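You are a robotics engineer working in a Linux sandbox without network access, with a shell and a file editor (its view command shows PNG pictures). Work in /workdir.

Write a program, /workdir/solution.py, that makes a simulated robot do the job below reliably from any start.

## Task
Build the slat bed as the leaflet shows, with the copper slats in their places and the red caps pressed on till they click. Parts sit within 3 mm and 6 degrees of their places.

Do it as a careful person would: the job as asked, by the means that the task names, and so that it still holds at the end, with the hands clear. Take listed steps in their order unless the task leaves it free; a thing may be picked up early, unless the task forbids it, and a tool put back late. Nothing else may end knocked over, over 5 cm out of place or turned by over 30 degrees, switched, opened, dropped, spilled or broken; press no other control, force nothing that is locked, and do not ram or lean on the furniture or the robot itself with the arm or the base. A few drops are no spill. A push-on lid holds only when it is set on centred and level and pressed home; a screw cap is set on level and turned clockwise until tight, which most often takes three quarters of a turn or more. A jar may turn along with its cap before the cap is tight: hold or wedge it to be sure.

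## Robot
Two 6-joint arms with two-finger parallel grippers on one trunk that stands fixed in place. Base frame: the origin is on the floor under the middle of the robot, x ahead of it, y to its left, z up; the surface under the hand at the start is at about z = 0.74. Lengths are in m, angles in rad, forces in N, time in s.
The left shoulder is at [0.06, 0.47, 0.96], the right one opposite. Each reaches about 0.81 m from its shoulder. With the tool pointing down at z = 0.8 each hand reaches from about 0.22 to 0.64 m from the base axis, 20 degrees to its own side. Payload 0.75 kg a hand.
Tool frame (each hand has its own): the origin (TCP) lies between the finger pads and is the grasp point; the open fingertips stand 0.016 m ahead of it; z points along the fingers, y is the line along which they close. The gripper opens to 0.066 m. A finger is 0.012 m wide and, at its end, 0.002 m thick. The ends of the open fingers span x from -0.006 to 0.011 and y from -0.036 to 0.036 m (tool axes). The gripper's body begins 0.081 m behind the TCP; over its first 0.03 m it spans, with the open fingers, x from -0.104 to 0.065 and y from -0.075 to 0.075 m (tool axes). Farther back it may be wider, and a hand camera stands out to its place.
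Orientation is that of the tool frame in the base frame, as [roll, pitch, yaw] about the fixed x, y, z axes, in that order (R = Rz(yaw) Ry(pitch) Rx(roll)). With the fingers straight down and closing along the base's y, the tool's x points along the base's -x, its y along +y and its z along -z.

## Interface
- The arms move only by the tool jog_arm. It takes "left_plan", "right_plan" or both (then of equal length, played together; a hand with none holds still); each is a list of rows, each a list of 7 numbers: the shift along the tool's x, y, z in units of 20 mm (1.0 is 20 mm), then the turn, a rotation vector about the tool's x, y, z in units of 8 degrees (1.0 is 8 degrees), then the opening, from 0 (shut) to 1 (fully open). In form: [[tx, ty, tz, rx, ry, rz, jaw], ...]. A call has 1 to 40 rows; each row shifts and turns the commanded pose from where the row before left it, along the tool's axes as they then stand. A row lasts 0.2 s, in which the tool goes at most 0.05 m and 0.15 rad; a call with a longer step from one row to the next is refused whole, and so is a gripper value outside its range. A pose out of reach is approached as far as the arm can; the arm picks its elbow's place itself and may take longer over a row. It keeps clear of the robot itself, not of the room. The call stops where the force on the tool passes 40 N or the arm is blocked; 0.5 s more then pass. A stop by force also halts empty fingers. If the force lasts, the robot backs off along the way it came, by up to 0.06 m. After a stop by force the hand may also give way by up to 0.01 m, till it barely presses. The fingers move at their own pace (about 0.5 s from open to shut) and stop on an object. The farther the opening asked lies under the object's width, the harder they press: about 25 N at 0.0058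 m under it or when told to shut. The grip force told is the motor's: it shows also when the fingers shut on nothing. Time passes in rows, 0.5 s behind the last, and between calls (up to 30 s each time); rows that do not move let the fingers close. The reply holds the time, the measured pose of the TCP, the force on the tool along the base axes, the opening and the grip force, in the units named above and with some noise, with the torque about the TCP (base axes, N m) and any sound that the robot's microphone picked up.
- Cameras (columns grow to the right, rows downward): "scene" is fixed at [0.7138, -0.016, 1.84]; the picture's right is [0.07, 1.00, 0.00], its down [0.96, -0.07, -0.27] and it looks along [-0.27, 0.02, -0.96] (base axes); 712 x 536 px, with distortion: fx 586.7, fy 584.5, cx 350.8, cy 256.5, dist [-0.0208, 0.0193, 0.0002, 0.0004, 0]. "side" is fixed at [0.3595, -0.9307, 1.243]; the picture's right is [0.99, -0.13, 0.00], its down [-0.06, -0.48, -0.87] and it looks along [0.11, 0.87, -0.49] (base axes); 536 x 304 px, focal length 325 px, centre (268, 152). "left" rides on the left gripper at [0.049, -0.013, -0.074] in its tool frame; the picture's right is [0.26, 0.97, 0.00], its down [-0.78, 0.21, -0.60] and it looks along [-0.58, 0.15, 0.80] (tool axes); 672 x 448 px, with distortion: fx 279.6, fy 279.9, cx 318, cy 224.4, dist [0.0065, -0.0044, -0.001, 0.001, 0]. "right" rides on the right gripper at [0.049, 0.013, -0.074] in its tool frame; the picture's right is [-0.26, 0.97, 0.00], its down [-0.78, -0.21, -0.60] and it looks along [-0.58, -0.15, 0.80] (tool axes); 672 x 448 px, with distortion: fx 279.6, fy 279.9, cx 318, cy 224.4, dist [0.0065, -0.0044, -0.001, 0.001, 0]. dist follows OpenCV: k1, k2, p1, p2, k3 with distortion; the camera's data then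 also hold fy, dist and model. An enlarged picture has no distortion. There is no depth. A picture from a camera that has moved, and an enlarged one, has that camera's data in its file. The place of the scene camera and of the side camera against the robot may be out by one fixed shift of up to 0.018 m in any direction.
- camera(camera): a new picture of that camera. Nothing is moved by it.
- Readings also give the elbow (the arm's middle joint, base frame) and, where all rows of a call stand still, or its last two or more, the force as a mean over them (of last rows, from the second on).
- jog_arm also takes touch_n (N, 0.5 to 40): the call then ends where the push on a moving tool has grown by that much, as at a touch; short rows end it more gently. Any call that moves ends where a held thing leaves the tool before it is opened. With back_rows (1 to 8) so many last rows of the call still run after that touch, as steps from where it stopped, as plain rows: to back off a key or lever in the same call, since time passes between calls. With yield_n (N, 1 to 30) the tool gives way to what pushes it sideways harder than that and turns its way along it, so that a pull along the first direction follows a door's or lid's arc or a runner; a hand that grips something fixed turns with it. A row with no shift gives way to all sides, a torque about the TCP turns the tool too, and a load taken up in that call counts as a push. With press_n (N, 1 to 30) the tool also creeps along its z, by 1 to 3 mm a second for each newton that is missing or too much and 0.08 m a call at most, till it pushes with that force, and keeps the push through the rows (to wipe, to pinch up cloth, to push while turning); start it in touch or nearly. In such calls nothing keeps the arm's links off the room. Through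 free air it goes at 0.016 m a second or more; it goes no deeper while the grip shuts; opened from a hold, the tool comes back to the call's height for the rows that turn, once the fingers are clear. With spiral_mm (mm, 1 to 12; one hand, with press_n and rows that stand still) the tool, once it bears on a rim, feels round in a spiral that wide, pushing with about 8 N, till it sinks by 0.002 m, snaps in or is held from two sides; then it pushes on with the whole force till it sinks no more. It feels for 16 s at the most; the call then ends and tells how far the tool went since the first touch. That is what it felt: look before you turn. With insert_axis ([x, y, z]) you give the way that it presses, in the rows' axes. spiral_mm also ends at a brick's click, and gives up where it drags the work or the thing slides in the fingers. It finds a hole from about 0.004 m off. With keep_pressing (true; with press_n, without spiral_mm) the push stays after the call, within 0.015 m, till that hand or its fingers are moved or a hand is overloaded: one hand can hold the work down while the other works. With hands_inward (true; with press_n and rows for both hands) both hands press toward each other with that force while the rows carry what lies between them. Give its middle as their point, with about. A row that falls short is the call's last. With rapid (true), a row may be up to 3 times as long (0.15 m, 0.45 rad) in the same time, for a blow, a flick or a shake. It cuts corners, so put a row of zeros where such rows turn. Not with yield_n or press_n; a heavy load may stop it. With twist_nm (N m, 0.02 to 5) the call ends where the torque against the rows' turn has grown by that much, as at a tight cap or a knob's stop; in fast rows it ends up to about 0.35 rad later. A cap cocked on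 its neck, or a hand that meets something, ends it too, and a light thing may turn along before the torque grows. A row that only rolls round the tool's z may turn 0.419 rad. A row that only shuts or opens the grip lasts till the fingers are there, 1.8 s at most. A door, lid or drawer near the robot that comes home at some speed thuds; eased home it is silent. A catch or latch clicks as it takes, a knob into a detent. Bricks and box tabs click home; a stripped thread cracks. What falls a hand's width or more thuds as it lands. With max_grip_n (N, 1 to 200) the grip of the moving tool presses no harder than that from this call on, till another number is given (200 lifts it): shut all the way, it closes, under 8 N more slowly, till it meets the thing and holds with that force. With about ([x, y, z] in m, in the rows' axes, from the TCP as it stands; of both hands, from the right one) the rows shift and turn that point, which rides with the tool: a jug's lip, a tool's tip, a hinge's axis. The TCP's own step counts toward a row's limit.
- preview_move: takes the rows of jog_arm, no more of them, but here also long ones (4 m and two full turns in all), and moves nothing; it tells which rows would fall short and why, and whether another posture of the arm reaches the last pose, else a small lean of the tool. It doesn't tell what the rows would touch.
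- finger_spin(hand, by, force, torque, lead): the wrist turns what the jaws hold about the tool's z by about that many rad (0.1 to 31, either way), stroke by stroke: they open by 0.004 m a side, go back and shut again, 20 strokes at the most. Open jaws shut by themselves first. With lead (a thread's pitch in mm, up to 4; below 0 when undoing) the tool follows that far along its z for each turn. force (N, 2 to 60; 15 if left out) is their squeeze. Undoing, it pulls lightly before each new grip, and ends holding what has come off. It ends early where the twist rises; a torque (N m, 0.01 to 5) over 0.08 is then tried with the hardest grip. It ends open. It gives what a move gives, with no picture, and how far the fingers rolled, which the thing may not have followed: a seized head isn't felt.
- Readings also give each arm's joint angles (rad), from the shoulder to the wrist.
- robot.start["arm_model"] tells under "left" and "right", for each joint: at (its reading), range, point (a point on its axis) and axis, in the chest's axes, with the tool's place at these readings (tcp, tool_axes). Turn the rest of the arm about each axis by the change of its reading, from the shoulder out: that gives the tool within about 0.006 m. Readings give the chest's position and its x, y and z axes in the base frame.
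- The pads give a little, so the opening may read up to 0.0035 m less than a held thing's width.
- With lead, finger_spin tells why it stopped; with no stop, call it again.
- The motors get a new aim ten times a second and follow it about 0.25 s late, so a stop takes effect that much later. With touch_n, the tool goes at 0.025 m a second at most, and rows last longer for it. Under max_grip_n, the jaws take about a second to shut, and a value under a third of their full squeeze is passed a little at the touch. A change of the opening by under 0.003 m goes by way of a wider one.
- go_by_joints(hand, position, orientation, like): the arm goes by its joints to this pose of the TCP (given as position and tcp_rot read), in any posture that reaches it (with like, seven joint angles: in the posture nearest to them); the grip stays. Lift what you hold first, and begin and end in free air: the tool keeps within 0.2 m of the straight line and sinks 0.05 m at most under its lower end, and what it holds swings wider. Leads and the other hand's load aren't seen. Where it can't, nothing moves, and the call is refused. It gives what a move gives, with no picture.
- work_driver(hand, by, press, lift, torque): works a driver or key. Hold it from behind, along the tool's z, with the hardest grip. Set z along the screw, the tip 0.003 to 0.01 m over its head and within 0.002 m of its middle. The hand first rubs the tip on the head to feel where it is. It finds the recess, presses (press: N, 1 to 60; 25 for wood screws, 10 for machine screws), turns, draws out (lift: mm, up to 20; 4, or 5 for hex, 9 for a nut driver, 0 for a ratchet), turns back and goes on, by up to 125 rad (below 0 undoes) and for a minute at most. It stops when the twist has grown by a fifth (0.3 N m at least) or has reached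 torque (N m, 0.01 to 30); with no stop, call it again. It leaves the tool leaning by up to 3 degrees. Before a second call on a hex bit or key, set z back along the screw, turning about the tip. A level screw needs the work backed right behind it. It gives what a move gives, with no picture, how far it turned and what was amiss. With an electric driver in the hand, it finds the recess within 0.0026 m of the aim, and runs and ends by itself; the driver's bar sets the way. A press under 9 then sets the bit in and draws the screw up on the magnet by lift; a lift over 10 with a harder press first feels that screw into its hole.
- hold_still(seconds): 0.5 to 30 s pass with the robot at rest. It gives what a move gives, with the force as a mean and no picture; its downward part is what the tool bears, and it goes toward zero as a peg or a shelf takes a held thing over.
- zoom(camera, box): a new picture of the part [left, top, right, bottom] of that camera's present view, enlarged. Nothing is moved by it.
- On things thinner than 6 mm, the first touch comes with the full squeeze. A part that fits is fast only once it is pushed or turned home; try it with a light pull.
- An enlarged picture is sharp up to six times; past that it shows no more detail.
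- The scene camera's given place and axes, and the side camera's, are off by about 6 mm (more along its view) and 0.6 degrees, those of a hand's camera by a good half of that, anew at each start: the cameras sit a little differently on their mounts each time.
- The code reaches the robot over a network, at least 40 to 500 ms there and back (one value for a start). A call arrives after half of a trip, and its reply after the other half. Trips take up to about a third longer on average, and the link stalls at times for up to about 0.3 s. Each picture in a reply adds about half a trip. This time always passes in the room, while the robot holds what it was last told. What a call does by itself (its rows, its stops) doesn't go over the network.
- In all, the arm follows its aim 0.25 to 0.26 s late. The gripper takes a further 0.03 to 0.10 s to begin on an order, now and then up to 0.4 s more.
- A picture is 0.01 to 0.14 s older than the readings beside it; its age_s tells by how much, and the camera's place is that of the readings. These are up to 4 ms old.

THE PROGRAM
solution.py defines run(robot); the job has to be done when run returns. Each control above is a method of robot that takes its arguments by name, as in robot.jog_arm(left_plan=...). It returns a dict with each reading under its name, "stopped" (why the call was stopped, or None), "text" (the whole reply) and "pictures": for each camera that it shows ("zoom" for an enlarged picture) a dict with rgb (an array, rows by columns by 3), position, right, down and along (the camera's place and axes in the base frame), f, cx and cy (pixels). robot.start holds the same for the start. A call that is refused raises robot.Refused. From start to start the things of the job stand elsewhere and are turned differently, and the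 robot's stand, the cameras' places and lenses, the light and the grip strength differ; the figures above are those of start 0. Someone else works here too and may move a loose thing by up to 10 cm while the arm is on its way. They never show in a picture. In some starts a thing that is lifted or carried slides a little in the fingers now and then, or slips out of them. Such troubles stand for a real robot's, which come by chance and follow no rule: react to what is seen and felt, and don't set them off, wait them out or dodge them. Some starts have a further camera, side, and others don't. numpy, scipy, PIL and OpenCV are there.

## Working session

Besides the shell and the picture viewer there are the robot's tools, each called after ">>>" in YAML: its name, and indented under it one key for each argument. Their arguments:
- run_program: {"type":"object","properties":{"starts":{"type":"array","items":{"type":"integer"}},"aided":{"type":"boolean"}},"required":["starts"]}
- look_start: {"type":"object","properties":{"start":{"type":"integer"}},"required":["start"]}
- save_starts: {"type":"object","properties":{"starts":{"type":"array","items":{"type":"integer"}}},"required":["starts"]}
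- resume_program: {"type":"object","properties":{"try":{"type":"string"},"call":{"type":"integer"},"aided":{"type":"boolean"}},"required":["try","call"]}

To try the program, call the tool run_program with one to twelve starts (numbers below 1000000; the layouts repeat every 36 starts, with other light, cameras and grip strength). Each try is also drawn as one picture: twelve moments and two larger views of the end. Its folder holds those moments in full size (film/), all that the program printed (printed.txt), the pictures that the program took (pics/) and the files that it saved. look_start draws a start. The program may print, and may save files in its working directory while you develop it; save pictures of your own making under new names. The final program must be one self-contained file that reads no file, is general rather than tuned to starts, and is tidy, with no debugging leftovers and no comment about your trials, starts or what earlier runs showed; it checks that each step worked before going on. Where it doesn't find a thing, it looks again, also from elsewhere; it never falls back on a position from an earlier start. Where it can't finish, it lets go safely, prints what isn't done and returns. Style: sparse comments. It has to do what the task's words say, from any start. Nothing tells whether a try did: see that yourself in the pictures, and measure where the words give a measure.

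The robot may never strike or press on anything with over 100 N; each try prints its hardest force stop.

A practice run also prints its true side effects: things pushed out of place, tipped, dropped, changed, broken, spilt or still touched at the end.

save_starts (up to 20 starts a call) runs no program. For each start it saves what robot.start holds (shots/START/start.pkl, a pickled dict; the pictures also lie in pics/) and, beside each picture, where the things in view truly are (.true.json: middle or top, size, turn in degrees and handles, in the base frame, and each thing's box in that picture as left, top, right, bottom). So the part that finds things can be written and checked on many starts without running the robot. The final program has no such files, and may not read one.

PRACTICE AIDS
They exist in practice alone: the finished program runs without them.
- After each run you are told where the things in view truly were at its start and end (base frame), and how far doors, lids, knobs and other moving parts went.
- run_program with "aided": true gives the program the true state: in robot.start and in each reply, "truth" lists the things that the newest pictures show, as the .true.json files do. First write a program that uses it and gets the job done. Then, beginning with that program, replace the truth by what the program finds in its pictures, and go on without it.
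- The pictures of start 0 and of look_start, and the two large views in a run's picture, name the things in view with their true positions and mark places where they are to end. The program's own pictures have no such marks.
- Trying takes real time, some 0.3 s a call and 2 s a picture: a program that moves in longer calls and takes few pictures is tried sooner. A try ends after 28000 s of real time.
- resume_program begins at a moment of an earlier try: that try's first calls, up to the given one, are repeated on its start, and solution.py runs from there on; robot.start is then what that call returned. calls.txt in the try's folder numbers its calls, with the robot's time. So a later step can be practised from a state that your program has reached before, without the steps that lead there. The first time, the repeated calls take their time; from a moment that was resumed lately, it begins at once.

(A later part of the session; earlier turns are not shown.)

```bash
cd /workdir && sed -n 1900,2293p solution.py
```

```text
        self.recover()

    def move_cap(self, cap, spots):
        """Stands a cap on one of the spots, or else lays it there, at best so that a hand can stand it up next."""
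        lying = [(T, T @ flat(0, 0, 0, yaw) @ ON_SIDE) for T in spots[::3] for yaw in np.radians(range(0, 360, 30))]
        handy = (side for T, side in lying if cap.T[2, 2] > -0.8 and self.route(cap, T, side))
        if not any(self.put(cap, T) for T in itertools.chain(spots, handy, (side for _, side in lying))):
            raise Trouble("no place to stand a cap")

    def fallen(self, cap):
        return next((not arm.grip.proper for arm in self.arms if arm.held is cap), cap.T[2, 2] < 0.8)

    def stand_cap(self, cap):
        self.part, handy = cap, flat(0.42, np.copysign(0.28, cap.T[1, 3]), TABLE)
        for _ in range(4):
            self.recover()
            if not self.fallen(cap):
                return
            self.move_cap(cap, sorted(self.free_spots(), key=nearness(handy))[:120:3])
        raise Trouble("a cap does not stand up")

    def relay(self, caps, goal):
        """Stands one of the caps on the table, or on a free pin, from where a hand can take it to the goal."""
        def remoteness(spot):
            return max(np.linalg.norm(arm.shoulder - spot[0][:3, 3]) for arm in self.arms) + 0.06 * bool(spot[1])

        spots = sorted(((T, None) for T in self.free_spots()), key=remoteness)[:30]
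        spots += [(self.frame.T @ step.seat, step) for step in self.todo[1:]
                  if not any(self.sits(cap, step) for cap in self.parts("cap"))]
        for cap, (T, step) in itertools.product(caps, sorted(spots, key=remoteness)):
            if self.route(cap, goal, T, EASY) and (legs := self.route(cap, T)):
                arm, at = self.fetch(cap, legs), legs[0].end.at
                self.insert(arm, step, inv(self.frame.T) @ at) if step else self.set_down(arm, at)
                return True
        return False

    def thumb(self, cap, top):
        """An arm and a pose in which its shut fingertips rest on a cap's top."""
        options = []
        for arm, heading, lean in itertools.product(self.arms, range(0, 360, 20), (0, 10, 20, 30, 40, 48)):
            R = pointing(np.radians(heading), np.radians(lean))
            tool = pose(top - R @ (0.009 if lean else 0.0035, 0, 0.0165), R)
            q = arm.solve(tool, 0.03)
            if q is not None and arm.solve(arm.lookout(tool)) is not None:
                options.append((strain(q) + (lean / 30) ** 2 + 0.3 * abs(q - arm.q).max(), arm, tool))
        for _, arm, tool in sorted(options, key=lambda o: o[0]):
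            if gap(gripper(raised(tool, 0.003), 0), self.bodies(cap) + self.bounds, 0.005) >= 0.005:
                return arm, tool
        raise Trouble("a cap is out of reach")

    def press(self, cap, step):
        """Pushes a cap down with the shut fingertips, harder and harder until it has clicked."""
        arm, tool = self.thumb(cap, carry(self.frame.T @ step.seat, (0, 0, (CAP_TOP - 0.5) * MM)))
        self.travel(arm, arm.need(arm.lookout(tool)), opening=0)
        self.move(arm, arm.line(raised(tool, 0.015), tool))
        easy, drift = arm.aim, np.zeros(3)
        for force in (8, 14, 19, 23, 27, 31):
            J = joint_axes(arm.q, pose(-links(arm.q)[2][:3, 3]))
            drift = drift + 0.7 * (arm.T - tool)[:3, 3] * (1, 1, 0)
            aim = easy - GIVE * J[2] * force - np.linalg.solve(J, np.r_[drift, 0, 0, 0])
            self.send({arm: list(np.linspace(arm.aim, aim, 4)[1:])})
            if cap.clicked and force > 15 or arm.miss(tool, [PAD])[0] > 0.008:
                break
        self.send({arm: list(np.linspace(arm.aim, easy, 4)[1:])})
        self.move(arm, arm.line(raised(tool, 0.02), arm.lookout(tool)))
        self.move(arm, [], FULL_OPENING)
        return arm

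    def fasten(self, cap, step):
        self.part = cap
        for _ in range(3):
            arm = self.press(cap, step)
            cap.node.loosen(spread((0.5, 0.5, 2), (1, 1, 0)))
            self.verify(arm, cap, step)
            if cap.clicked:
                return
        if self.offsets(cap, step.seat)[0, 2] > -0.7 * MM:
            raise Trouble("a cap does not click")

    def verify(self, arm, part, step):
        self.inspect(arm, part)
        if not self.sits(part, step):
            raise Trouble(f"the {part.name} does not sit right")

    def choose(self, step):
        """A loose part for a step and its route. If none has a good one, a part is first passed on."""
        def best(limit=np.inf):
            loose = [arm.held for arm in self.arms if arm.held] or [
                t for t in self.parts(step.name) if t.seat is None and not (t.kind is CAP and t.clicked)]
            loose.sort(key=lambda t: (t is not self.part, nearness(goal)(t.T)))
            return loose, next(((t, legs) for t in loose if (legs := self.route(t, goal, limit=limit))), None)

        for cap in filter(self.fallen, self.parts("cap") if step.kind is CAP else []):
            self.stand_cap(cap)
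        goal = self.frame.T @ step.seat
        loose, choice = best(EASY if step.kind is CAP else np.inf if self.part else 2 * MAKESHIFT)
        if choice is None:
            if step.kind is CAP:
                self.relay(loose, goal)
            elif legs := self.route(loose[0], None):
                self.fetch(loose[0], legs)
            elif leaning := [slat for slat in self.parts("slat") if 0.3 < slat.T[2, 2] < 0.97]:
                self.stand_up(leaning[0])
            _, choice = best()
        if choice is None:
            raise Trouble(f"no way to take a {step.name} to its place")
        return choice

    def fit(self, step):
        part = next((t for t in self.parts(step.name) if t.seat is None and self.sits(t, step)), None)
        if part is None:
            part, legs = self.choose(step)
            goal = inv(self.frame.T) @ legs[-1].end.at
            arm = self.fetch(part, legs)
            self.insert(arm, step, goal)
            self.move(arm, self.rise(arm))
            self.move(arm, [], FULL_OPENING)
            self.verify(arm, part, step)
        if step.kind is CAP:
            self.fasten(part, step)
        part.seat, self.part = step.seat, None

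    # ------------------------------------------------------------ the frame

    def reach_cost(self, centres, yaws, reach):
        """How awkward the remaining steps are with the frame at each of these places."""
        lengthwise = np.c_[np.cos(yaws), np.sin(yaws)]
        crosswise = lengthwise[:, ::-1] * (-1, 1)
        total = 0
        for step in self.todo:
            supply = np.mean([t.T[:3, 3] for t in self.parts(step.name) if t.seat is None], axis=0)
            home = min(self.arms, key=lambda a: np.linalg.norm(a.shoulder - supply))
            spot = centres + step.seat[0, 3] * lengthwise + step.seat[1, 3] * crosswise
            axis = crosswise if step.kind is SLAT else lengthwise
            costs = []
            for arm in self.arms:
                way = spot - arm.shoulder[:2]
                distance = np.linalg.norm(way, axis=1)
                along = distance if step.kind is CAP else abs((way * axis).sum(1))
                spare = reach ** 2 - distance ** 2 + along ** 2
                gain = {"cap": 0.1, "pan": 0.125}.get(step.name, 0.16)
                stretch = np.maximum(0, along - np.sqrt(np.maximum(spare, 0))) / gain
                costs.append(np.where((spare < 0) | (stretch > 1), 30 + 100 * distance, stretch ** 2)
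                             + 0.35 * (arm is not home))
            total = total + np.minimum(*costs)
        return total

    def frame_goal(self):
        """The place for the frame that best trades reach against the way there."""
        here = self.frame.T
        moves = corners(np.arange(-0.2, 0.021, 0.01), np.arange(-0.08, 0.081, 0.01), np.radians(range(-30, 31, 10)))
        moves[abs(moves) < 1e-9] = 0
        centres, yaws = here[:2, 3] + moves[:, :2], yaw_of(here) + moves[:, 2]
        fixed = [t for t in self.things if t.kind is not CAP and self.frame.node not in t.node.lineage()]
        points = np.vstack([carry(t.T, t.shape.skin[::3])[:, :2] for t in fixed])
        points = points[np.linalg.norm(points - here[:2, 3], axis=1) < 0.4]

        def room(move):
            local = (points - here[:2, 3] - move[:2]) @ rot_z(yaw_of(here) + move[2])[:2, :2]
            return (abs(local) - FRAME.high[:2]).max(1).min()

        near_side = centres[:, 0] - np.c_[abs(np.cos(yaws)), abs(np.sin(yaws))] @ FRAME.high[:2]
        effort = 1.5 * moves.any(1) + 10 * np.linalg.norm(moves[:, :2], axis=1) + 5 * abs(moves[:, 2])
        overhang = 30 * np.maximum(0, self.edge - near_side) + 100 * (centres[:, 0] < self.edge + 0.06)
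        cost = self.reach_cost(centres, yaws, 0.585) + effort + overhang
        needed = min(0.015, room(np.zeros(3)) - 2 * MM)
        best = next(i for i in np.argsort(cost) if all(room(moves[i] * share) >= needed for share in (1, 0.66, 0.33)))
        return flat(*centres[best], TABLE, yaws[best]) if moves[best].any() else None

    def sliding_grips(self, goal):
        """Grips on the frame's walls, for both hands if they can, that pull it straight to the goal."""
        here, obstacles = self.frame.T, self.bodies(self.frame, *self.contents(self.frame)) + self.bounds
        pull = (goal - here)[:3, 3] + (-1e-3, 0, 0)
        pull /= np.linalg.norm(pull)
        options = {arm: [] for arm in self.arms}
        for arm, (kind, yaw) in itertools.product(self.arms, ((LONG_WALL, 0), (END_WALL, np.pi / 2))):
            for hold in holds(arm, kind, here @ flat(0, 0, 0, yaw), grips(kind)):
                last = goal @ inv(here) @ hold.tool
                q = arm.solve(last, 0.06)
                above = arm.solve(arm.lookout(hold.tool))
                if q is not None and above is not None and hold.tool[:3, 3] @ pull > here[:3, 3] @ pull - 0.05 \
                        and self.has_room(hold, hold.grip.wide, self.bodies() + self.bounds) \
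                        and gap(gripper(last, 0.03), obstacles, 0.008) >= 0.008:
                    lever = hold.tool[:3, 3] - here[:3, 3]
                    options[arm].append((0.5 * (hold.cost + strain(q)) - 5 * lever @ pull, np.cross(pull, lever)[2],
                                         arm, hold, (above, hold.q, q)))
        teams = [(a[0] + b[0] + ((a[1] + b[1]) / 0.07) ** 2 + (0.15 / (abs(a[1] - b[1]) + 0.02)) ** 2, (a, b))
                 for a, b in itertools.product(*options.values())]
        teams += [(a[0] + (a[1] / 0.03) ** 2 + 12, (a,)) for arm in self.arms for a in options[arm]]
        for _, team in sorted(teams, key=lambda t: t[0]):
            if len(team) == 1 or all(gap(self.arms[0].bodies(a, 0.04), self.arms[1].bodies(b, 0.04)) >= 0.02
                                     for a, b in itertools.product(team[0][-1], team[1][-1])):
                return [(arm, inv(here) @ hold.at, hold.grip) for _, _, arm, hold, _ in team]
        raise Trouble("the frame is out of reach")

    def slide(self, goal):
        team = self.sliding_grips(goal)
        hands, goal = [arm for arm, *_ in team], inv(self.frame.T) @ goal
        for arm, turn, grip in team:
            self.poise(arm, self.frame, turn @ grip.T)
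            arm.busy = True
        for arm, turn, grip in team:
            self.grasp(arm, self.frame, turn, grip)
        goal, targets = self.frame.T @ goal, {arm: arm.T for arm in hands}
        for _ in range(14):
            here = self.frame.T
            left = untwist(inv(here) @ goal)
            size = max(np.linalg.norm(left[:3]), abs(left[5]) * 0.2)
            if size < 0.006 or any(arm.miss(targets[arm], [PAD])[0] > 0.035 for arm in hands):
                break
            shift = here @ twist(left * min(1, 0.025 / size)) @ inv(here)
            before = np.mean([arm.T[:3, 3] for arm in hands], axis=0)
            self.send({arm: arm.lead([arm.need(between(T, shift @ T, share)) for share in eased(5)])
                       for arm, T in targets.items()})
            targets = {arm: shift @ T for arm, T in targets.items()}
            moved = np.mean([arm.T[:3, 3] for arm in hands], axis=0) - before
            self.frame.node.reset(flat(*(here[:2, 3] + moved[:2]), TABLE, yaw_of(here)), ROUGH)
            self.follow(self.frame, self.scene)
            if not any(self.match(self.shoot(arm, self.around(self.frame)), [self.frame]) for arm in [None] + hands):
                break
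        self.send({arm: list(np.linspace(arm.aim, arm.q - trail(arm.q).mean(0), 4)[1:]) for arm in hands})
        for arm, _, grip in team:
            self.move(arm, [], grip.wide)
        for arm in hands:
            self.move(arm, self.rise(arm))
            arm.busy = False
        self.frame.node.loosen(ROCKED)
        for camera in [None] + hands:
            self.match(self.shoot(camera, None if camera else self.around(self.frame)), [self.frame])

    def clear_away(self, cap, swept):
        """Moves a cap that the frame would hit or, far back where the hand has to lean, would screen."""
        def effort(T):
            stretch = min(np.linalg.norm((arm.shoulder - T[:3, 3])[:2]) for arm in self.arms)
            return np.linalg.norm((T - cap.T)[:2, 3]) + 5 * max(0, stretch - 0.55)

        room = 0.06 if cap.T[0, 3] > 0.6 else 0.02
        if gap([cap.body], swept, room) < room:
            self.move_cap(cap, sorted(self.free_spots(swept), key=effort)[:40])

    def place_frame(self):
        """Slides the frame to where every place in it can be reached, if it is not there."""
        for _ in range(3):
            goal = self.frame_goal()
            if goal is None:
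                return
            swept = [(SWEEP, between(self.frame.T, goal, share)) for share in (0, 0.5, 1, 1.1)]
            for cap in self.parts("cap"):
                self.clear_away(cap, swept)
            self.slide(goal)

    # ------------------------------------------------------------ the whole

    def hunt(self, part):
        """Makes sure of a part that may have fallen: where it was last, then back along the way it came."""
        guesses = [(part.node.local, part.node.parent)] + part.homes
        if part.kind is CAP:
            part.node.reset(min(self.places(part, self.shoot()), key=nearness(part.T), default=part.T), ROUGH)
        last, (home, holder) = part.T, (part.homes or guesses)[0]
        way = ((holder.T @ home if holder else home) - last)[:3, 3] * (1, 1, 0)
        for share in np.linspace(0, 1, 1 + round(np.linalg.norm(way) / 0.05))[:5]:
            spot = pose(share * way) @ last
            part.node.reset(spot, ROUGH)
            focus = self.around(part, 0.06 if part.kind is CAP else 0.08)
            views = [self.shoot(focus=focus)]
            for arm in sorted(self.arms, key=lambda a: np.linalg.norm(a.shoulder - spot[:3, 3])):
                self.watch(arm, part, np.eye(3)[2], (40, 55, 70))
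            views += [self.shoot(arm, focus) for arm in self.arms]
            views = [view for view in views if (abs(view.pixel(spot[:3, 3]) / view.size - 0.5) < 0.45).all()]
            if views and self.identify(part, views, spot, guesses):
                return True
            self.park()
        part.node.reset(last, ROUGH)
        return False

    def identify(self, part, views, last, guesses):
        """Fits the guesses, and what a search adds to them, to all views, and keeps the best."""
        guesses = [(T, SETTLE if holder else TUMBLED, holder) for T, holder in guesses]
        part.node.reset(flat(0, 0, 0), ROUGH)
        near = [t for t in self.things if distance_to(*t.body, last[None, :3, 3], 0.1) < 0.1]
        for view in views if near else []:
            self.match(view, sorted(near, key=lambda t: t.kind is not None)[:6])
        if part.kind is CAP:
            spot = min((T for view in views for T in self.places(part, view)), key=nearness(last), default=last)
            guesses = [guess for guess in guesses if guess[2]]
            guesses += [(T, spread((4, 4, 1), 0.1), None) for T in (spot, spot @ ON_HEAD)]
            guesses += [(spot @ flat(0, 0, 0, yaw) @ ON_SIDE, spread((1, 4, 4), (8, 0.1, 0)), None)
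                        for yaw in np.radians(range(0, 360, 24))]
        else:
            for view in views:
                view.explain(self.bodies() + (view.arms or self.arm_bodies()))
            guesses += [(T, TUMBLED, None) for T in tumbles(part.shape, last, views)]
        before, results = self.world.save(), []
        for T, sigma, holder in guesses:
            self.world.restore(before)
            part.node.reset(T, sigma, holder)
            for view in views:
                self.match(view, [part], least=0.3)
            fits = [self.fit_to(view, [part]) for view in views]
            rating = np.average([self.rating(fit) for fit in fits], weights=[fit.count[part] + 1 for fit in fits])
            rating += 0.03 * bool(holder) + 0.03 * (part.T[2, 2] > 0.99)
            if not holder and overlap(part.body, self.bodies(part)) > 0.1:
                rating = 0
            results.append((rating, T, holder, self.world.save()))
        rating, part.node.nominal, part.node.parent, best = max(results, key=lambda r: r[0])
        self.world.restore(best)
        if part.kind is not CAP and part.node.parent is None:
            self.align(part, views)
            if part.T[2, 3] < self.grounded(part.T)[2, 3] and part.T[2, 2] > 0.998:
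                part.node.reset(self.grounded(part.T), ROUGH / 2)
        return rating > part.shape.usual - 0.12

    def recover(self, afresh=False):
        """Frees the hands after a step went wrong, and makes sure of the frame and the part in question.

        afresh: a part that came from the table or a tray's floor is put back, to be gripped anew."""
        for arm in self.arms:
            arm.busy = False
            if arm.lost:
                arm.held.node.reset(self.grounded(arm.held.T), ROUGH)
                arm.held = None
        for arm in self.arms:
            if not arm.held and arm.asked < FULL_OPENING:
                self.move(arm, [], min(FULL_OPENING, max(arm.asked, arm.opening + 0.007)))
        self.park()
        for part in [arm.held for arm in self.arms if arm.held and afresh]:
            T, holder = part.homes[0]
            if holder is None and T[2, 2] > 0.99 and self.put(part, T):
                self.park()
        part = None if any(arm.held for arm in self.arms) else self.part
        holders = [node for _, node in part.homes] + [part.node.parent] if part else []
        for thing in [self.frame] + [t for t in (self.tray, self.rack) if t.node in holders]:
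            view = self.shoot(focus=self.around(thing))
            if not self.match(view, [thing] + self.contents(thing), [(thing.node, ROUGH)]):
                self.find(thing)
        if part and not self.hunt(part):
            self.find(part)
        self.close_bounds()

    def attempt(self, action, *args):
        troubles, self.tried = [], Counter()
        while len(troubles) < 11:
            try:
                if troubles:
                    self.recover(afresh=len(troubles) % 2 == 0)
                return action(*args)
            except FAULTS as trouble:
                troubles.append(trouble)
        raise troubles[-1]

    def order_caps(self):
        """The pins nearest to the caps come last: till then they can serve to pass a cap on."""
        supply = np.mean([cap.T[:3, 3] for cap in self.parts("cap")], axis=0)
        home = min((arm.shoulder for arm in self.arms), key=lambda at: np.linalg.norm(at - supply))
        self.todo[-4:] = sorted(self.todo[-4:], key=lambda s: -np.linalg.norm((self.frame.T @ s.seat)[:3, 3] - home))

    def build(self):
        self.survey()
        for arm in self.arms:
            self.attempt(self.calibrate, arm)
        self.attempt(self.find_caps)
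        self.attempt(self.place_frame)
        self.order_caps()
        while self.todo:
            self.attempt(self.fit, self.todo[0])
            self.todo.pop(0)
        self.attempt(self.park)

    def let_go(self):
        """Puts what is still held back where it came from, and takes the hands away."""
        for arm in self.arms:
            arm.busy = False
            with contextlib.suppress(*FAULTS):
                if arm.held:
                    part, (T, holder) = arm.held, arm.held.homes[0]
                    if not self.put(part, holder.T @ T if holder else T):
                        self.put(part, self.grounded(part.T))
        for arm in self.arms:
            with contextlib.suppress(*FAULTS):
                if arm.held:
                    self.release(arm)
        with contextlib.suppress(*FAULTS):
            self.park()


def run(robot):
    job = Job(robot)
    try:
        job.build()
    except (*FAULTS, robot.Refused) as trouble:
        job.let_go()
        print(f"Stopped: {trouble}. Not in place: {', '.join(step.name for step in job.todo) or 'nothing'}.")
    else:
        print("The slat bed is built.")
```

```bash
cd /workdir && for f in build.sh dbg.sh lg.sh dq.sh wrap.py solution_wrapper.py mont.py ed.py resume.txt; do echo "== $f"; cat dev/$f; done; sed -n 875,1020p solution.py; ls runs/050_start3030/pics/*.png | tail -32 | xargs -n1 basename | tr '\n' ' '; ls runs/050_start3035/pics/*.png | tail -8
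```

```text
== build.sh
#!/bin/sh
cd /workdir; cat src/[a-z]_*.py > dev/core.py
== dbg.sh
#!/bin/sh
# build with a probe of identify's ratings (dev/core.py only)
cd /workdir; sh dev/build.sh; sed -i 's/^\( *\)\(rating, part.node.nominal, part.node.parent\)/\1globals().setdefault("DEBUG", []).extend(r[0] for r in results)\n\1\2/' dev/core.py
== lg.sh
#!/bin/sh
# lg.sh run from to : log lines of calls from..to
awk -v a=$2 -v b=$3 '/Traceback/{exit} /^\[/{n=substr($0,2,4)+0; if(n>=a&&n<=b) print}' /workdir/runs/$1/log.txt | grep -v "${4:-^$}" | sed 's/  */ /g' | cut -c1-180
== dq.sh
#!/bin/sh
# dq.sh jitter layouts... : short dry run
j=$1; shift; J=$j PYTHONPATH=$PYTHONPATH:/workdir/dev python /workdir/dev/dry.py "$@" 2>&1 | sed 's/slide[12] ([^)]*)>([^)]*)//; s/r>up\[[^]]*\]//g; s/rows[0-9]*//; s/ [0-9]*s$//; s/Rpin//g; s/fakecap//; s/edge[-+0-9]*//; s/pa0.[0-9]//; s/ca0.[0-9]//; s/fe0.[0-9]//; s/  */ /g' | cut -c1-110 | tail -36 | tr '\n' '|' | cut -c1-1800; echo
== wrap.py
import os
os.environ['OMP_NUM_THREADS']=os.environ['OPENBLAS_NUM_THREADS']='1'
import sys,time,pickle,glob,traceback,functools,importlib.util,shutil
import numpy as np, cv2
np.set_printoptions(suppress=True,linewidth=220,precision=1)
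shutil.copy('/workdir/dev/core.py','core_used.py') if os.path.basename(os.getcwd())!='workdir' else None
sys.path.insert(0,'/workdir/dev')
import core
from core import *
LOG=None; N=[0]; NOW=[0.0]; FITS=[0]; DEPTH=[0]
def log(*a):
    if a[0]=='  err': print(*a,end='',file=LOG,flush=True)
    else: print(f'\n[{N[0]:4d}]'+' '*DEPTH[0],*a,end='',file=LOG,flush=True)
def fmt(T): return '(%.1f %.1f %.1f | %.1f t%.1f)'%(*(T[:3,3]*1e3),np.degrees(yaw_of(T)),np.degrees(np.arccos(np.clip(abs(T[2,2]),0,1))))
def full(T):
    from scipy.spatial.transform import Rotation
    return '(%.1f %.1f %.1f | ypr %.1f %.1f %.1f)'%(*(T[:3,3]*1e3),*Rotation.from_matrix(T[:3,:3]).as_euler('ZYX',degrees=True))
def gname(g):
    T=pose(R=rot_x(-g.spot.roll))@g.T; return 'x%.0f l%.0f t%.0f%s'%(carry(T,PAD)[0]*1e3,np.degrees(np.arcsin(T[0,2])),g.spot.tip,'E'*bool(g.spot.roll))
GLOB={k:v for k,v in vars(core).items() if isinstance(v,(Shape,Kind))}
GLOB.update({k+'.shape':v.shape for k,v in list(GLOB.items()) if isinstance(v,Kind) and v.shape is not FRAME})
IDS={id(v):k for k,v in GLOB.items()}
class P(pickle.Pickler):
    def persistent_id(s,o):
        if isinstance(o,Spy): return 'robot'
        if isinstance(o,np.ndarray) and o.dtype==np.uint8 and o.ndim==3: return ('img',)+o.shape
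        return IDS.get(id(o))
class U(pickle.Unpickler):
    robot=None
    def persistent_load(s,k):
        if isinstance(k,tuple): return np.zeros(k[1:],'u1')
        return s.robot if k=='robot' else GLOB[k]
def dump(o,f):
    with open(f,'wb') as h: P(h).dump(o)
def load(f,robot=None):
    u=U(open(f,'rb')); u.robot=robot; return u.load()
class Spy:
    def __init__(s,r): s.r=r; s.start=r.start; s.Refused=r.Refused; s.f=open('calls.pkl','wb'); s.job=None; s.last=r.start
    def __getattr__(s,name):
        def call(**k):
            try: r=getattr(s.r,name)(**k)
            except s.Refused as e:
                N[0]+=1; log('REFUSED',name,e); raise
            N[0]+=1; NOW[0]=r.get('time',NOW[0]); s.last=r
            slim={a:b for a,b in r.items() if a!='pictures'}
            aims={a.side:a.aim.copy() for a in s.job.arms} if s.job else None
            pickle.dump((N[0],name,k,slim,aims),s.f); s.f.flush()
            tr={t['name']:t for t in (r.get('truth') or [])} if isinstance(r.get('truth'),list) else {}
            if 'slag pan' in tr and 'slat frame' in tr:
                d=np.round((np.array(tr['slag pan']['centre'])-tr['slat frame']['centre'])*1e3).tolist()
                if d!=s.__dict__.get('pan') and max(map(abs,d[:2]))<20: s.pan=d; log('TRUE pan',d,tr['slat frame']['centre'])
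            if name not in('camera','zoom'):
                sides=[h for h in('left','right') if h+'_plan' in k or k.get('hand')==h]
                snd=' | '.join(l for l in r['text'].split('\n') if not l.startswith(('time','left','right','chest','stopped')))[:120]
                log('.',name[:3],*[f"{h[0]} n{len(k.get(h+'_plan',[]))} F{np.array(r[h+'_force'])} o{r[h+'_opening']*1e3:.1f}" for h in sides],r['stopped'] or '',snd)
            return r
        return call
def overlay(fit,name,tag=''):
    v=fit.view; im=np.ascontiguousarray(v.rgb[...,::-1]); s=2 if BIG else 1
    if s>1: im=cv2.resize(im,None,fx=s,fy=s,interpolation=cv2.INTER_CUBIC)
    keep=fit.world.x.copy()
    for z,col in((np.zeros_like(fit.z),(255,0,255)),(fit.z,(0,255,0))):
        fit.world.x=fit.origin+fit.gain@z
        for k,(thing,pts,*_) in enumerate(getattr(fit,'sets',[])):
            if col[0] and k: continue
            for u in v.pixel(carry(thing.T,pts)):
                if abs(u).max()<5000: cv2.circle(im,tuple(np.round(((u+.5)*s-.5)*16).astype(int).tolist()),10,col if k==0 else (255,255,0),-1,cv2.LINE_AA,4)
    fit.world.x=keep
    cv2.putText(im,tag,(4,im.shape[0]-6),0,.45,(0,255,255),1,cv2.LINE_AA)
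    cv2.imwrite(name,im,[1,88])
QUIET=[False]; BIG=False; GOAL={}; MOVES=[]
def patch():
    oi=Fit.__init__; oid=Job.identify
    def identify(s,part,views,last,guesses):
        keep=[(v.log,v.maps) for v in views]; imgs=[cv2.imencode('.png',v.rgb)[1].tobytes() for v in views]
        for v in views: v.log=None; v.maps={}
        dump((s,part,views,last,guesses,imgs),f'hunt_{N[0]:04d}.pkl')
        for v,k in zip(views,keep): v.log,v.maps=k
        QUIET[0]=True
        try: r=oid(s,part,views,last,guesses)
        finally: QUIET[0]=False
        for v in views: v.unexplained=True; v.maps={}; s.fit_to(v,[part])
        return r
    Job.identify=identify
    oal=Job.align
    def align(s,part,views):
        keep=[(v.log,v.maps) for v in views]; imgs=[cv2.imencode('.png',v.rgb)[1].tobytes() for v in views]
        for v in views: v.log=None; v.maps={}
        dump((s,part,views,imgs),f'align_{N[0]:04d}.pkl')
        for v,k in zip(views,keep): v.log,v.maps=k
        q,QUIET[0]=QUIET[0],True
        try: r=oal(s,part,views)
        finally: QUIET[0]=q
        log('ALIGN',part.name,'hunt' if q else 'hold',round(r*1e3),full(part.T))
        if r: print(f'[{N[0]}] align',part.name,'hunt' if q else 'hold',round(r*1e3))
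        if not q:
            for v in views: s.fit_to(v,[part])
        return r
    Job.align=align
    def init(s,view,things,*a,**k):
        if QUIET[0]: return oi(s,view,things,*a,**k)
        job=SPY[0].job; FITS[0]+=1; tag=f'f/{N[0]:04d}_{FITS[0]:03d}'
        if SAVE: 
            rgb,lg,maps=view.rgb,view.log,view.maps; view.log=None; view.maps={}
            dump((job,view,things,cv2.imencode('.png',rgb)[1].tobytes()),tag+'.pkl'); view.log,view.maps=lg,maps
        t0=time.time(); before=things[0].T; oi(s,view,things,*a,**k)
        keep=s.world.x.copy(); s.world.x=s.origin+s.gain@s.z; after=things[0].T; s.world.x=keep
        cam=next((a.side for a in job.arms if view.node.parent is a.camera),'scene')
        txt=f'{cam} f{view.f:.0f} '+' '.join(f'{t.name[:2] if i else t.name}:{s.share[t]:.2f}/{s.count[t]}' for i,t in enumerate(things[:6]))+f' z2={s.z@s.z:.0f}'
        log('fit',tag[2:],txt,'d',(after-before)[:3,3]*1e3,fmt(after),'%.1fs'%(time.time()-t0)); overlay(s,tag+'.jpg',txt)
    Fit.__init__=init
    def trace(cls,name,show=None,ck=False):
        f=getattr(cls,name,None)
        if f is None: return
        @functools.wraps(f)
        def g(s,*a,**k):
            SPY[0].job=s
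            if ck: dump(s,f'ck_{NOW[0]:.2f}.pkl'); log('CK',f'{NOW[0]:.2f}')
            log(name,*[getattr(x,'side',None) or getattr(x,'name',None) or (fmt(x) if getattr(x,'shape',0)==(4,4) else '') for x in a]); DEPTH[0]+=1
            try:
                r=f(s,*a,**k)
                if show: log('->',name,show(s,r,*a))
                return r
            except FAULTS as e:
                if not hasattr(e,'told'): e.told=1; log('TROUBLE',e,'' if isinstance(e,Trouble) else traceback.format_exc().replace('Traceback','TB')); print(f'[{N[0]}] T:' if isinstance(e,Trouble) else f'[{N[0]}] VALUEERROR',str(e)[:90])
                raise
            finally: DEPTH[0]-=1
        setattr(cls,name,g)
    for n in 'check_hold put stand_up survey calibrate poise take release watch insert set_down move_cap stand_cap relay press slide grasp find locate recover'.split(): trace(Job,n)
    trace(Job,'place_frame'); trace(Job,'fit'); trace(Job,'fasten',lambda s,r,c,g:(c.clicked,s.offsets(c,g.seat).mean(0)*1e3)); trace(Job,'hunt',lambda s,r,p:(r,full(p.T),p.node.parent is not None))
    trace(Job,'frame_goal',lambda s,r:r is not None and fmt(s.frame.T)+fmt(r))
    trace(Job,'route',lambda s,r,*a:r and [(l.arm.side,gname(l.end.grip),'%.1f'%l.end.cost) for l in r])
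    trace(Job,'inspect',lambda s,r,arm,p,*a:fmt(inv(s.frame.T)@p.T)+' doubt %.2f'%(1e3*doubt(p.node,s.frame.node,p.box())))
    om=Arm.miss
    def miss(s,T,marks):
        r=om(s,T,marks); log('miss',(carry(s.T,marks)-carry(T,marks)).mean(0)*1e3,np.array(r)*1e3); return r
    Arm.miss=miss
    ol=Arm.lead
    def lead(s,postures):
        if len(postures): GOAL[s.side]=(postures[-1],s.q,s.held.name if s.held else '',sys._getframe(2).f_code.co_name)
        return ol(s,postures)
    Arm.lead=lead
    osend=Cell.send
    def send(s,aims,*a,**k):
        osend(s,aims,*a,**k)
        for arm in aims:
            g=GOAL.pop(arm.side,None)
            if g:
                MOVES.append((N[0],arm.side,*g,arm.q,arm.aim)); log('  err',(links(arm.q)[2]-links(g[0])[2])[:3,3]*1e3)
    Cell.send=send
SPY=[None]; SAVE=True
def run(robot,main=None):
    global LOG
    LOG=open('log.txt','w'); os.makedirs('f',exist_ok=True); patch(); spy=SPY[0]=Spy(robot); t0=time.time()
    try:
        if robot.start.get('time',1)>0:
            f=open('/workdir/dev/resume.txt').read().strip(); log('resume',f); NOW[0]=float(f.split('ck_')[1][:-4])
            job=load(f,spy); job.__dict__.setdefault('part',None); [t.__dict__.setdefault('homes',[]) for t in job.things]; spy.job=job
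            N[0]=int([l for l in open(os.path.dirname(f)+'/log.txt') if f"CK {NOW[0]:.2f}" in l][0][1:5])
        else: job=Job(spy); spy.job=job
        (main or Job.build)(job)
    except Exception as e:
        log(traceback.format_exc()); print('EXC',repr(e)[:200],traceback.extract_tb(e.__traceback__)[-1][1:3])
    job=spy.job
    if job:
        dump(job,'end.pkl'); pickle.dump(MOVES,open('moves.pkl','wb'))
        for t in job.things: log('end',t.name,fmt(t.T),fmt(inv(job.frame.T)@t.T) if t.seat is not None else '')
        print('calls',N[0],'sim %.0fs'%NOW[0],'real %.0fs'%(time.time()-t0),'todo',len(job.todo))
== solution_wrapper.py
import sys
sys.path.insert(0, '/workdir/dev')
import wrap
def run(robot): wrap.run(robot)
== mont.py
import sys,glob
from PIL import Image, ImageDraw
out=sys.argv[1]; nc=int(sys.argv[2]); sc=float(sys.argv[3]); fs=sys.argv[4:]
ims=[Image.open(f).convert('RGB') for f in fs]
ims=[i.resize((int(i.width*sc),int(i.height*sc)),Image.LANCZOS) for i in ims]
w=max(i.width for i in ims); h=max(i.height for i in ims)
W=Image.new('RGB',(w*nc,h*((len(ims)+nc-1)//nc)))
for k,(i,f) in enumerate(zip(ims,fs)):
    ImageDraw.Draw(i).text((3,3),f.split('/')[-1],fill=(255,255,0)); W.paste(i,((k%nc)*w,(k//nc)*h))
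W.save(out)
== ed.py
import glob
def sub(a,b,n=1):
    hits=[f for f in sorted(glob.glob('/workdir/src/*.py')) if a in open(f).read()]
    assert len(hits)==1,(hits,a)
    s=open(hits[0]).read(); assert n!=1 or s.count(a)==1,('twice',a); open(hits[0],'w').write(s.replace(a,b))
def between(a,b,new):
    hits=[f for f in sorted(glob.glob('/workdir/src/*.py')) if a in open(f).read()]
    assert len(hits)==1,(hits,a)
    s=open(hits[0]).read(); i=s.index(a); j=s.index(b,i+1) if b else len(s); open(hits[0],'w').write(s[:i]+new+s[j:])
== resume.txt
/workdir/runs/021_start0/ck_558.10.pkl
        return chart.rectangles((99, 36), grey & (chart.warm > -0.26), 1, 4)
    if name == "fence":
        return chart.rectangles((152, 10), (chart.yellow > 0.28) & (chart.warm < 0.25), 0.3, 3)
    return chart.red_spots() if name == "cap" else []


# ---------------------------------------------------------------- arms

UPPER_ARM, ELBOW_SET, FOREARM, WRIST_TO_TOOL = 0.3, 0.0596, 0.3, 0.1997
JOINT_LOW = np.array([-2.9, -1.2, 0.42, -2.2, 0.22, -2.95])
JOINT_HIGH = np.array([2.9, 1.195, 2.75, 2.2, 2.1, 2.95])
FLEX = spread(0.6, 0.15)        # what the model of an arm leaves unexplained in any one posture
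JITTER = spread(0.15, 0.06)     # and what it leaves unexplained in any one picture
GIVE = np.array([4, 4.2, 3.8, 8, 8, 8]) * MM      # rad that the joints yield per N m
PAD = np.array([3, 0, 10]) * MM
ROW = np.repeat([0.02, np.radians(8)], 3)
PLATE, COLUMN = (0.131, 0.13, -0.123), 0.115      # the trunk from a shoulder: its plate's corner, an arm's foot
SLIGHT = np.array([0.6, 1.5, 1.5, 1.5, 1.5, 1.5]) * MM      # joint moves that are not worth making


def links(q):
    """Poses of upper arm, forearm and tool, from the shoulder."""
    upper = rot_z(q[0]) @ rot_y(q[1])
    fore = upper @ rot_y(q[2])
    tool = fore @ rot_z(q[3]) @ rot_y(q[4]) @ rot_z(q[5])
    elbow = upper @ (ELBOW_SET, 0, UPPER_ARM)
    return pose(R=upper), pose(elbow, fore), pose(elbow + FOREARM * fore[:, 2] + WRIST_TO_TOOL * tool[:, 2], tool)


def joint_axes(q, base):
    """Twists of the tool (velocity at the world's origin, spin) per turn of each joint."""
    upper, fore, tool = (base @ T for T in links(q))
    spins = np.array([base[:3, 2], upper[:3, 1], fore[:3, 1], fore[:3, 2],
                      fore[:3, :3] @ rot_z(q[3])[:, 1], tool[:3, 2]])
    pivots = [base[:3, 3]] * 2 + [fore[:3, 3]] + [tool[:3, 3] - WRIST_TO_TOOL * tool[:3, 2]] * 3
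    return np.vstack([np.cross(pivots, spins).T, spins.T])


def posture(T):
    """Joint angles, elbow up, for a tool pose given from the shoulder; None out of reach."""
    x, y, z = T[:3, 3] - WRIST_TO_TOOL * T[:3, 2]
    upper, kink = np.hypot(ELBOW_SET, UPPER_ARM), np.arctan2(ELBOW_SET, UPPER_ARM)
    cosine = (x * x + y * y + z * z - upper ** 2 - FOREARM ** 2) / (2 * upper * FOREARM)
    if abs(cosine) > 1:
        return None
    bend, waist = np.arccos(cosine), np.arctan2(y, x)
    lift = np.arctan2(np.hypot(x, y), z) - np.arctan2(FOREARM * np.sin(bend), upper + FOREARM * cosine) - kink
    M = (rot_z(waist) @ rot_y(lift + bend + kink)).T @ T[:3, :3]
    return np.array([waist, lift, bend + kink, np.arctan2(M[1, 2], M[0, 2]), np.arccos(np.clip(M[2, 2], -1, 1)),
                     np.arctan2(M[2, 1], -M[2, 0])])


def trail(q, weight=0):
    """How far the joints end from their aims when they came upward (first row) or downward in angle."""
    out = np.sin(q[1] + 0.2)
    torque = -weight * joint_axes(q, pose(-links(q)[2][:3, 3]))[2]
    return MM * (np.array([[-1.6, 3 + 6 * out, 1.7, -1.5, 1, -1.4], [1.6, 17 + 27 * out, 12, 1.5, 3.8, 1.4]])
                 + torque * [[0, 2.2, 3.8, 8, 8, 0], [0, 6.3, 3.8, 8, 8, 0]])


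def eased(steps):
    return (1 - np.cos(np.pi * np.arange(1, steps + 1) / steps)) / 2


class Joints(Node):
    """The chain from shoulder to tool; its deviations are the errors of the joint readings."""
    q = np.zeros(6)

    @property
    def error(self):
        return self.world.x[self.slots]

    @property
    def local(self):
        return links(self.q + self.error)[2]

    def axes(self):
        return joint_axes(self.q + self.error, self.parent.T)


def camera_pose(picture):
    u, _, vt = np.linalg.svd(np.c_[picture["right"], picture["down"], picture["along"]])
    return pose(picture["position"], u @ vt)


class Arm:
    def __init__(self, world, start, side):
        self.side, self.outward = side, 1 if side == "left" else -1
        self.signs = np.array([-1, 1, 1, -1, 1, -1]) if side == "left" else np.ones(6)
        self.shoulder = np.add(start["chest position"], start["arm_model"][side]["point"][1])
        self.base = Node(world, pose(self.shoulder), spread(6, 0.8))
        self.joints = Joints(world, pose(), np.array([15, 20, 20, 40, 50, 50]) * MM, self.base)
        self.tool = Node(world, pose(), FLEX, self.joints)
        self.pads = Node(world, pose(PAD), spread(0, 0), self.tool)
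        self.joints.q = self.angles(start)
        self.aim_at(self.q)
        mount = inv(pose(self.shoulder) @ links(self.q)[2]) @ camera_pose(start["pictures"][side])
        self.camera = Node(world, mount, spread(3, 0.45), self.tool)
        self.rest = np.array([1.45 * self.outward, -0.2, 1.85, 0, 1.4, 0])
        self.opening = self.asked = FULL_OPENING
        self.held, self.grip, self.busy = None, None, False

    @property
    def q(self):
        return self.joints.q

    @property
    def T(self):
        return self.tool.T

    @property
    def lost(self):
        """Whether the fingers have shut further than what they held allows."""
        return self.held is not None and self.opening < self.grip.width / 3

    def angles(self, reply):
        """The coarse joint readings, made to agree with the finer reading of the tool's position."""
        q = np.delete(reply[self.side + "_joint angles"], 2) * self.signs
        at = links(q)[2][:3, 3]
        return q + np.linalg.pinv(joint_axes(q, pose(-at))[:3]) @ (reply[self.side + "_position"] - self.shoulder - at)

    def update(self, reply):
        q = self.angles(reply)
        self.tool.fade(np.exp(-np.linalg.norm(q - self.q) / 0.5), FLEX)
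        self.joints.q, self.opening = q, reply[self.side + "_opening"]

    def aim_at(self, q):
        self.aim, self.command = q, links(q)[2]

    def solve(self, T, spare=0.0):
        q = posture(inv(self.base.T) @ T @ inv(self.tool.local))
        if q is not None:
            q = q - self.joints.error
            if (q > JOINT_LOW + spare).all() and (q < JOINT_HIGH - spare).all() \
                    and q[2] > JOINT_LOW[2] + min(5 * spare, 0.15) \
                    and (spare < 0 or T[0, 3] > 0.38 or self.off_trunk(q)):
                return q
        return None

    def off_trunk(self, q):
        points = carry(links(q)[2], np.vstack([HAND.skin[::2], finger_shape(66).vertices])) * (1, self.outward, 1)
        return (points > PLATE).any(1).all() and np.linalg.norm(points[:, :2], axis=1).min() > COLUMN

    def need(self, T):
        q = self.solve(T, -0.02)
        if q is None:
091_left.png 092_right.png 094_right.png 106_left.png 108_zoom.png 112_zoom.png 114_right.png 117_zoom.png 119_right.png 122_zoom.png 125_right.png 128_zoom.png 130_right.png 134_zoom.png 135_right.png 138_right.png 145_zoom.png 147_right.png 150_zoom.png 152_right.png 155_zoom.png 158_right.png 161_zoom.png 163_right.png 166_zoom.png 168_right.png 172_zoom.png 174_right.png 177_zoom.png 179_right.png 182_zoom.png 184_right.png runs/050_start3035/pics/214_zoom.png
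runs/050_start3035/pics/216_right.png
runs/050_start3035/pics/219_zoom.png
runs/050_start3035/pics/221_right.png
runs/050_start3035/pics/226_zoom.png
runs/050_start3035/pics/227_right.png
runs/050_start3035/pics/230_left.png
runs/050_start3035/pics/237_right.png
```

```bash
cd /workdir && P=runs/050_start3030/pics; python dev/mont.py v/m3030.png 4 0.6 $P/125_right.png $P/128_zoom.png $P/130_right.png $P/134_zoom.png $P/135_right.png $P/138_right.png $P/145_zoom.png $P/147_right.png $P/150_zoom.png $P/152_right.png $P/155_zoom.png $P/158_right.png $P/177_zoom.png $P/179_right.png $P/182_zoom.png $P/184_right.png; P=runs/050_start3035/pics; python dev/mont.py v/m3035.png 3 0.7 $P/219_zoom.png $P/221_right.png $P/226_zoom.png $P/227_right.png $P/230_left.png $P/237_right.png; sed -n 95,130p runs/050_start3030/calls.txt | tr '\n' ';'; cat dev/dry.py
```

```text
95 251.5 s zoom;96 253.0 s hold_still;97 253.2 s camera;98 255.6 s jog_arm;99 256.8 s hold_still;100 257.0 s zoom;101 258.4 s hold_still;102 258.6 s camera;103 261.0 s jog_arm;104 262.2 s hold_still;105 262.4 s zoom;106 263.9 s hold_still;107 264.1 s camera;108 266.0 s jog_arm;109 269.3 s jog_arm;110 271.2 s jog_arm;111 271.4 s zoom;112 271.9 s camera;113 275.3 s jog_arm;114 275.5 s camera;115 279.5 s jog_arm;116 281.2 s jog_arm;117 287.4 s jog_arm;118 290.0 s jog_arm;119 291.2 s hold_still;120 291.4 s zoom;121 293.2 s hold_still;122 293.4 s camera;123 296.0 s jog_arm;124 297.2 s hold_still;125 297.5 s zoom;126 299.2 s hold_still;127 299.4 s camera;128 302.6 s jog_arm;129 303.8 s hold_still;130 304.0 s zoom;"""Kinematic dry run of the whole job on the saved layouts: planning only."""
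import os
os.environ['OMP_NUM_THREADS']=os.environ['OPENBLAS_NUM_THREADS']='1'
import traceback,sys,pickle,time,collections; sys.path.insert(0,'/workdir/dev')
from core import *; import core; from lay import layout
np.set_printoptions(suppress=True,linewidth=220,precision=1)
def fmt(T): return '(%.0f %.0f %.0f)'%(*(T[:2,3]*1e3),np.degrees(yaw_of(T)))
class R:
    class Refused(Exception): pass
class Dry(Job):
    def __init__(s,n,jitter=0):
        r=R(); r.start=pickle.load(open(f'/workdir/shots/{n}/start.pkl','rb')); super().__init__(r)
        s.n=n; s.rows=0; s.notes=[]; s.costs=[]; s.hits=collections.Counter(); s.check=True; s.thick=0
        rng=np.random.default_rng(n+100*jitter)
        if jitter:
            for a in s.arms: s.world.x[a.joints.slots]=rng.normal(size=6)*[.005,.008,.008,.02,.04,.04]; s.world.x[a.base.slots]=rng.normal(size=6)*spread(4,.3)
    def survey(s):
        L=layout(s.n); v=View(s.pictures['scene'],s.scene); s.edge=Chart(v,0).table_edge(); s.adrift=False
        P=lambda a:flat(a[0],a[1],TABLE,np.radians(a[2]))
        c1=max(L['slat comb'],key=lambda a:a[1]); S=np.array(L['steel slat']+L['copper slat'])
        s.frame=s.add('frame',FRAME,P(L['slat frame'][0]),ROUGH)
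        s.tray=s.add('tray',TRAY,P(c1)@flat(0,-.1075,0),ROUGH); s.rack=s.add('rack',RACK,P((*S[:,:2].mean(0),S[0,2])),ROUGH)
        for y in TRAY_COMBS: s.add('comb',COMB.shape,seat(0,y,HOLDER_FLOOR),IN_HOLDER,COMB,s.tray.node)
        for i,y in enumerate(NOTCHES): s.add('copper slat' if i>5 else 'steel slat',SLAT.shape,seat(0,y,HOLDER_FLOOR),IN_HOLDER,SLAT,s.rack.node)
        s.bounds=[s.backdrop(s.frame.T[1,3]-.34)]
        s.add('pan',PAN.shape,s.grounded(P(L['slag pan'][0])),ROUGH,PAN)
        for f in L['fence']: s.add('fence',FENCE.shape,s.grounded(P(f)),ROUGH,FENCE)
        caps=list(pickle.load(open('/workdir/dev/caps.pkl','rb'))[s.n]); s.edge=min([.225,.275,.325,.375],key=lambda e:abs(e-s.edge))
        if s.n==10: caps.append(flat(.715,-.44,TABLE))
        for i in range(4-len(caps)): caps.append(s.grounded(s.tray.T@flat(-.1+.06*i,-.18,0))); s.notes.append('fakecap')
        for T in caps:
            T=flat(*T[:3,3],yaw_of(s.tray.T)); L=inv(s.tray.T)@T
            if T[2,3]<TABLE+.001:
                for k in (0,1):
                    if abs(L[1-k,3])<TRAY.high[1-k] and abs(L[k,3])<TRAY.high[k]+.009: L[k,3]=np.sign(L[k,3])*(TRAY.high[k]+.009)
            s.add('cap',CAP.shape,s.tray.T@L,ROUGH,CAP)
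        if os.environ.get('L'):
            rng=np.random.default_rng(s.n+int(os.environ['L'])*100); c=s.parts('cap')[0 if s.n==19 else rng.integers(4)]
            yaw=-1.4 if s.n==19 else rng.uniform(-np.pi,np.pi); head=s.n%4==0
            c.node.reset(flat(*c.T[:3,3],yaw)@(ON_HEAD if head else ON_SIDE),ROUGH); s.notes.append('HEAD' if head else 'LY%.0f'%np.degrees(yaw))
            s.todo=s.todo[:3]+s.todo[-6:]; s.things=[t for t in s.things if t.kind is not SLAT]
        s.close_bounds()
        for a in s.arms: a.joints.q=a.rest; a.aim_at(a.rest)
    def shoot(s,*a,**k): return None
    def match(s,*a,**k): return True
    def replay(s,arm,prior,*a): s.kept=s.world.x[arm.tool.slots]; return 1,prior
    def jump(s,arm,q): arm.joints.q=q
    def inspect(s,*a): pass
    def align(s,*a): return 0
    def sits(s,part,step): return super().sits(part,step) or (sys._getframe(1).f_code.co_name=='verify' and abs(s.offsets(part,step.seat)[:,2]).max()<.004)
    def send(s,aims,wait=0,**k):
        for arm,a in aims.items():
            if len(a): arm.joints.q=a[-1]+trail(a[-1]).mean(0); arm.aim_at(a[-1])
        if s.part and sys._getframe(1).f_code.co_name=='press': s.part.clicked=True
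    def move(s,arm,postures,opening=None,**k):
        if opening is not None: arm.asked=opening; arm.opening=opening or s.thick*MM
        s.rows+=len(postures)+5
        who=sys._getframe(1).f_code.co_name
        if s.check and who in('travel',):
            for q in postures[::2]:
                B=arm.bodies(q,loaded=False)
                for t in s.things:
                    if t is not arm.held and t is not s.part and gap(B,[t.body],.001)<0: s.hits[t.name+':'+sys._getframe(2).f_code.co_name+str(len(s.todo))]+=1
        if len(postures): arm.joints.q=postures[-1]; arm.aim_at(postures[-1])
    def grasp(s,arm,thing,turn,grip): s.thick=grip.spot.width; super().grasp(arm,thing,turn,grip)
    def find_caps(s): pass
    def relay(s,cap,goal):
        r=super().relay(cap,goal); s.notes.append('Rnone' if not r else 'Rpin' if s.part.node.parent else 'Rtab'); return r
    def route(s,part,goal,start=None,limit=np.inf):
        r=super().route(part,goal,start,limit)
        if r and start is None: s.costs.append((part.name.split()[-1][:2],len(r),r[-1].end.cost))
        return r
    def slide(s,goal):
        team=s.sliding_grips(goal); s.notes.append(f"slide{len(team)} {fmt(s.frame.T)}>{fmt(goal)}"); start=s.frame.T
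        team=[(a,0,start@t@g.T) for a,t,g in team]
        for arm,_,tool in team: s.poise(arm,s.frame,inv(start)@tool); arm.busy=True
        s.frame.node.reset(goal,ROUGH)
        for arm,_,tool in team: arm.joints.q=arm.need(goal@inv(start)@tool); arm.opening=.022; s.move(arm,s.rise(arm)); arm.busy=False
    def recover(s,afresh=False):
        if sys._getframe(1).f_code.co_name!='stand_cap': raise Stop()
        s.park()
    def set_down(s,arm,T):
        s.notes.append('%s>%s%s'%(arm.side[0],'up' if T[2,2]>.5 else 'side',(T[:2,3]*1e3).round())); super().set_down(arm,T)
    def attempt(s,action,*args):
        try: return action(*args)
        except Trouble as e: raise Stop(f'{e} @{len(s.todo)} '+'<'.join(f.name for f in traceback.extract_tb(e.__traceback__)[:0:-1]))
class Stop(Exception): pass
def one(n,jitter=0):
    j=Dry(n,jitter); t=time.time(); res='ok'
    try: j.build()
    except (Stop,Trouble) as e: res='FAIL '+str(e)
    worst={}
    for k,l,c in j.costs: worst[k]=max(worst.get(k,0),c)
    near=j.frame.box()[:,0].min()-j.edge
    return f"{n:2d} {res} {' '.join(j.notes)} edge{near*1e3:+.0f} ho{sum(l>1 for _,l,_ in j.costs)} "+' '.join(f'{k}{c:.1f}' for k,c in worst.items())+f" rows{j.rows} {dict(j.hits) or ''} {time.time()-t:.0f}s",j
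def line(a): return one(*a)[0]
if __name__=='__main__':
    jit=int(os.environ.get('J',0))
    with multiprocessing.Pool(2) as p:
        for l in p.imap(line,[(n,jit) for n in (list(map(int,sys.argv[1:])) or range(36))]): print(l,flush=True)
```

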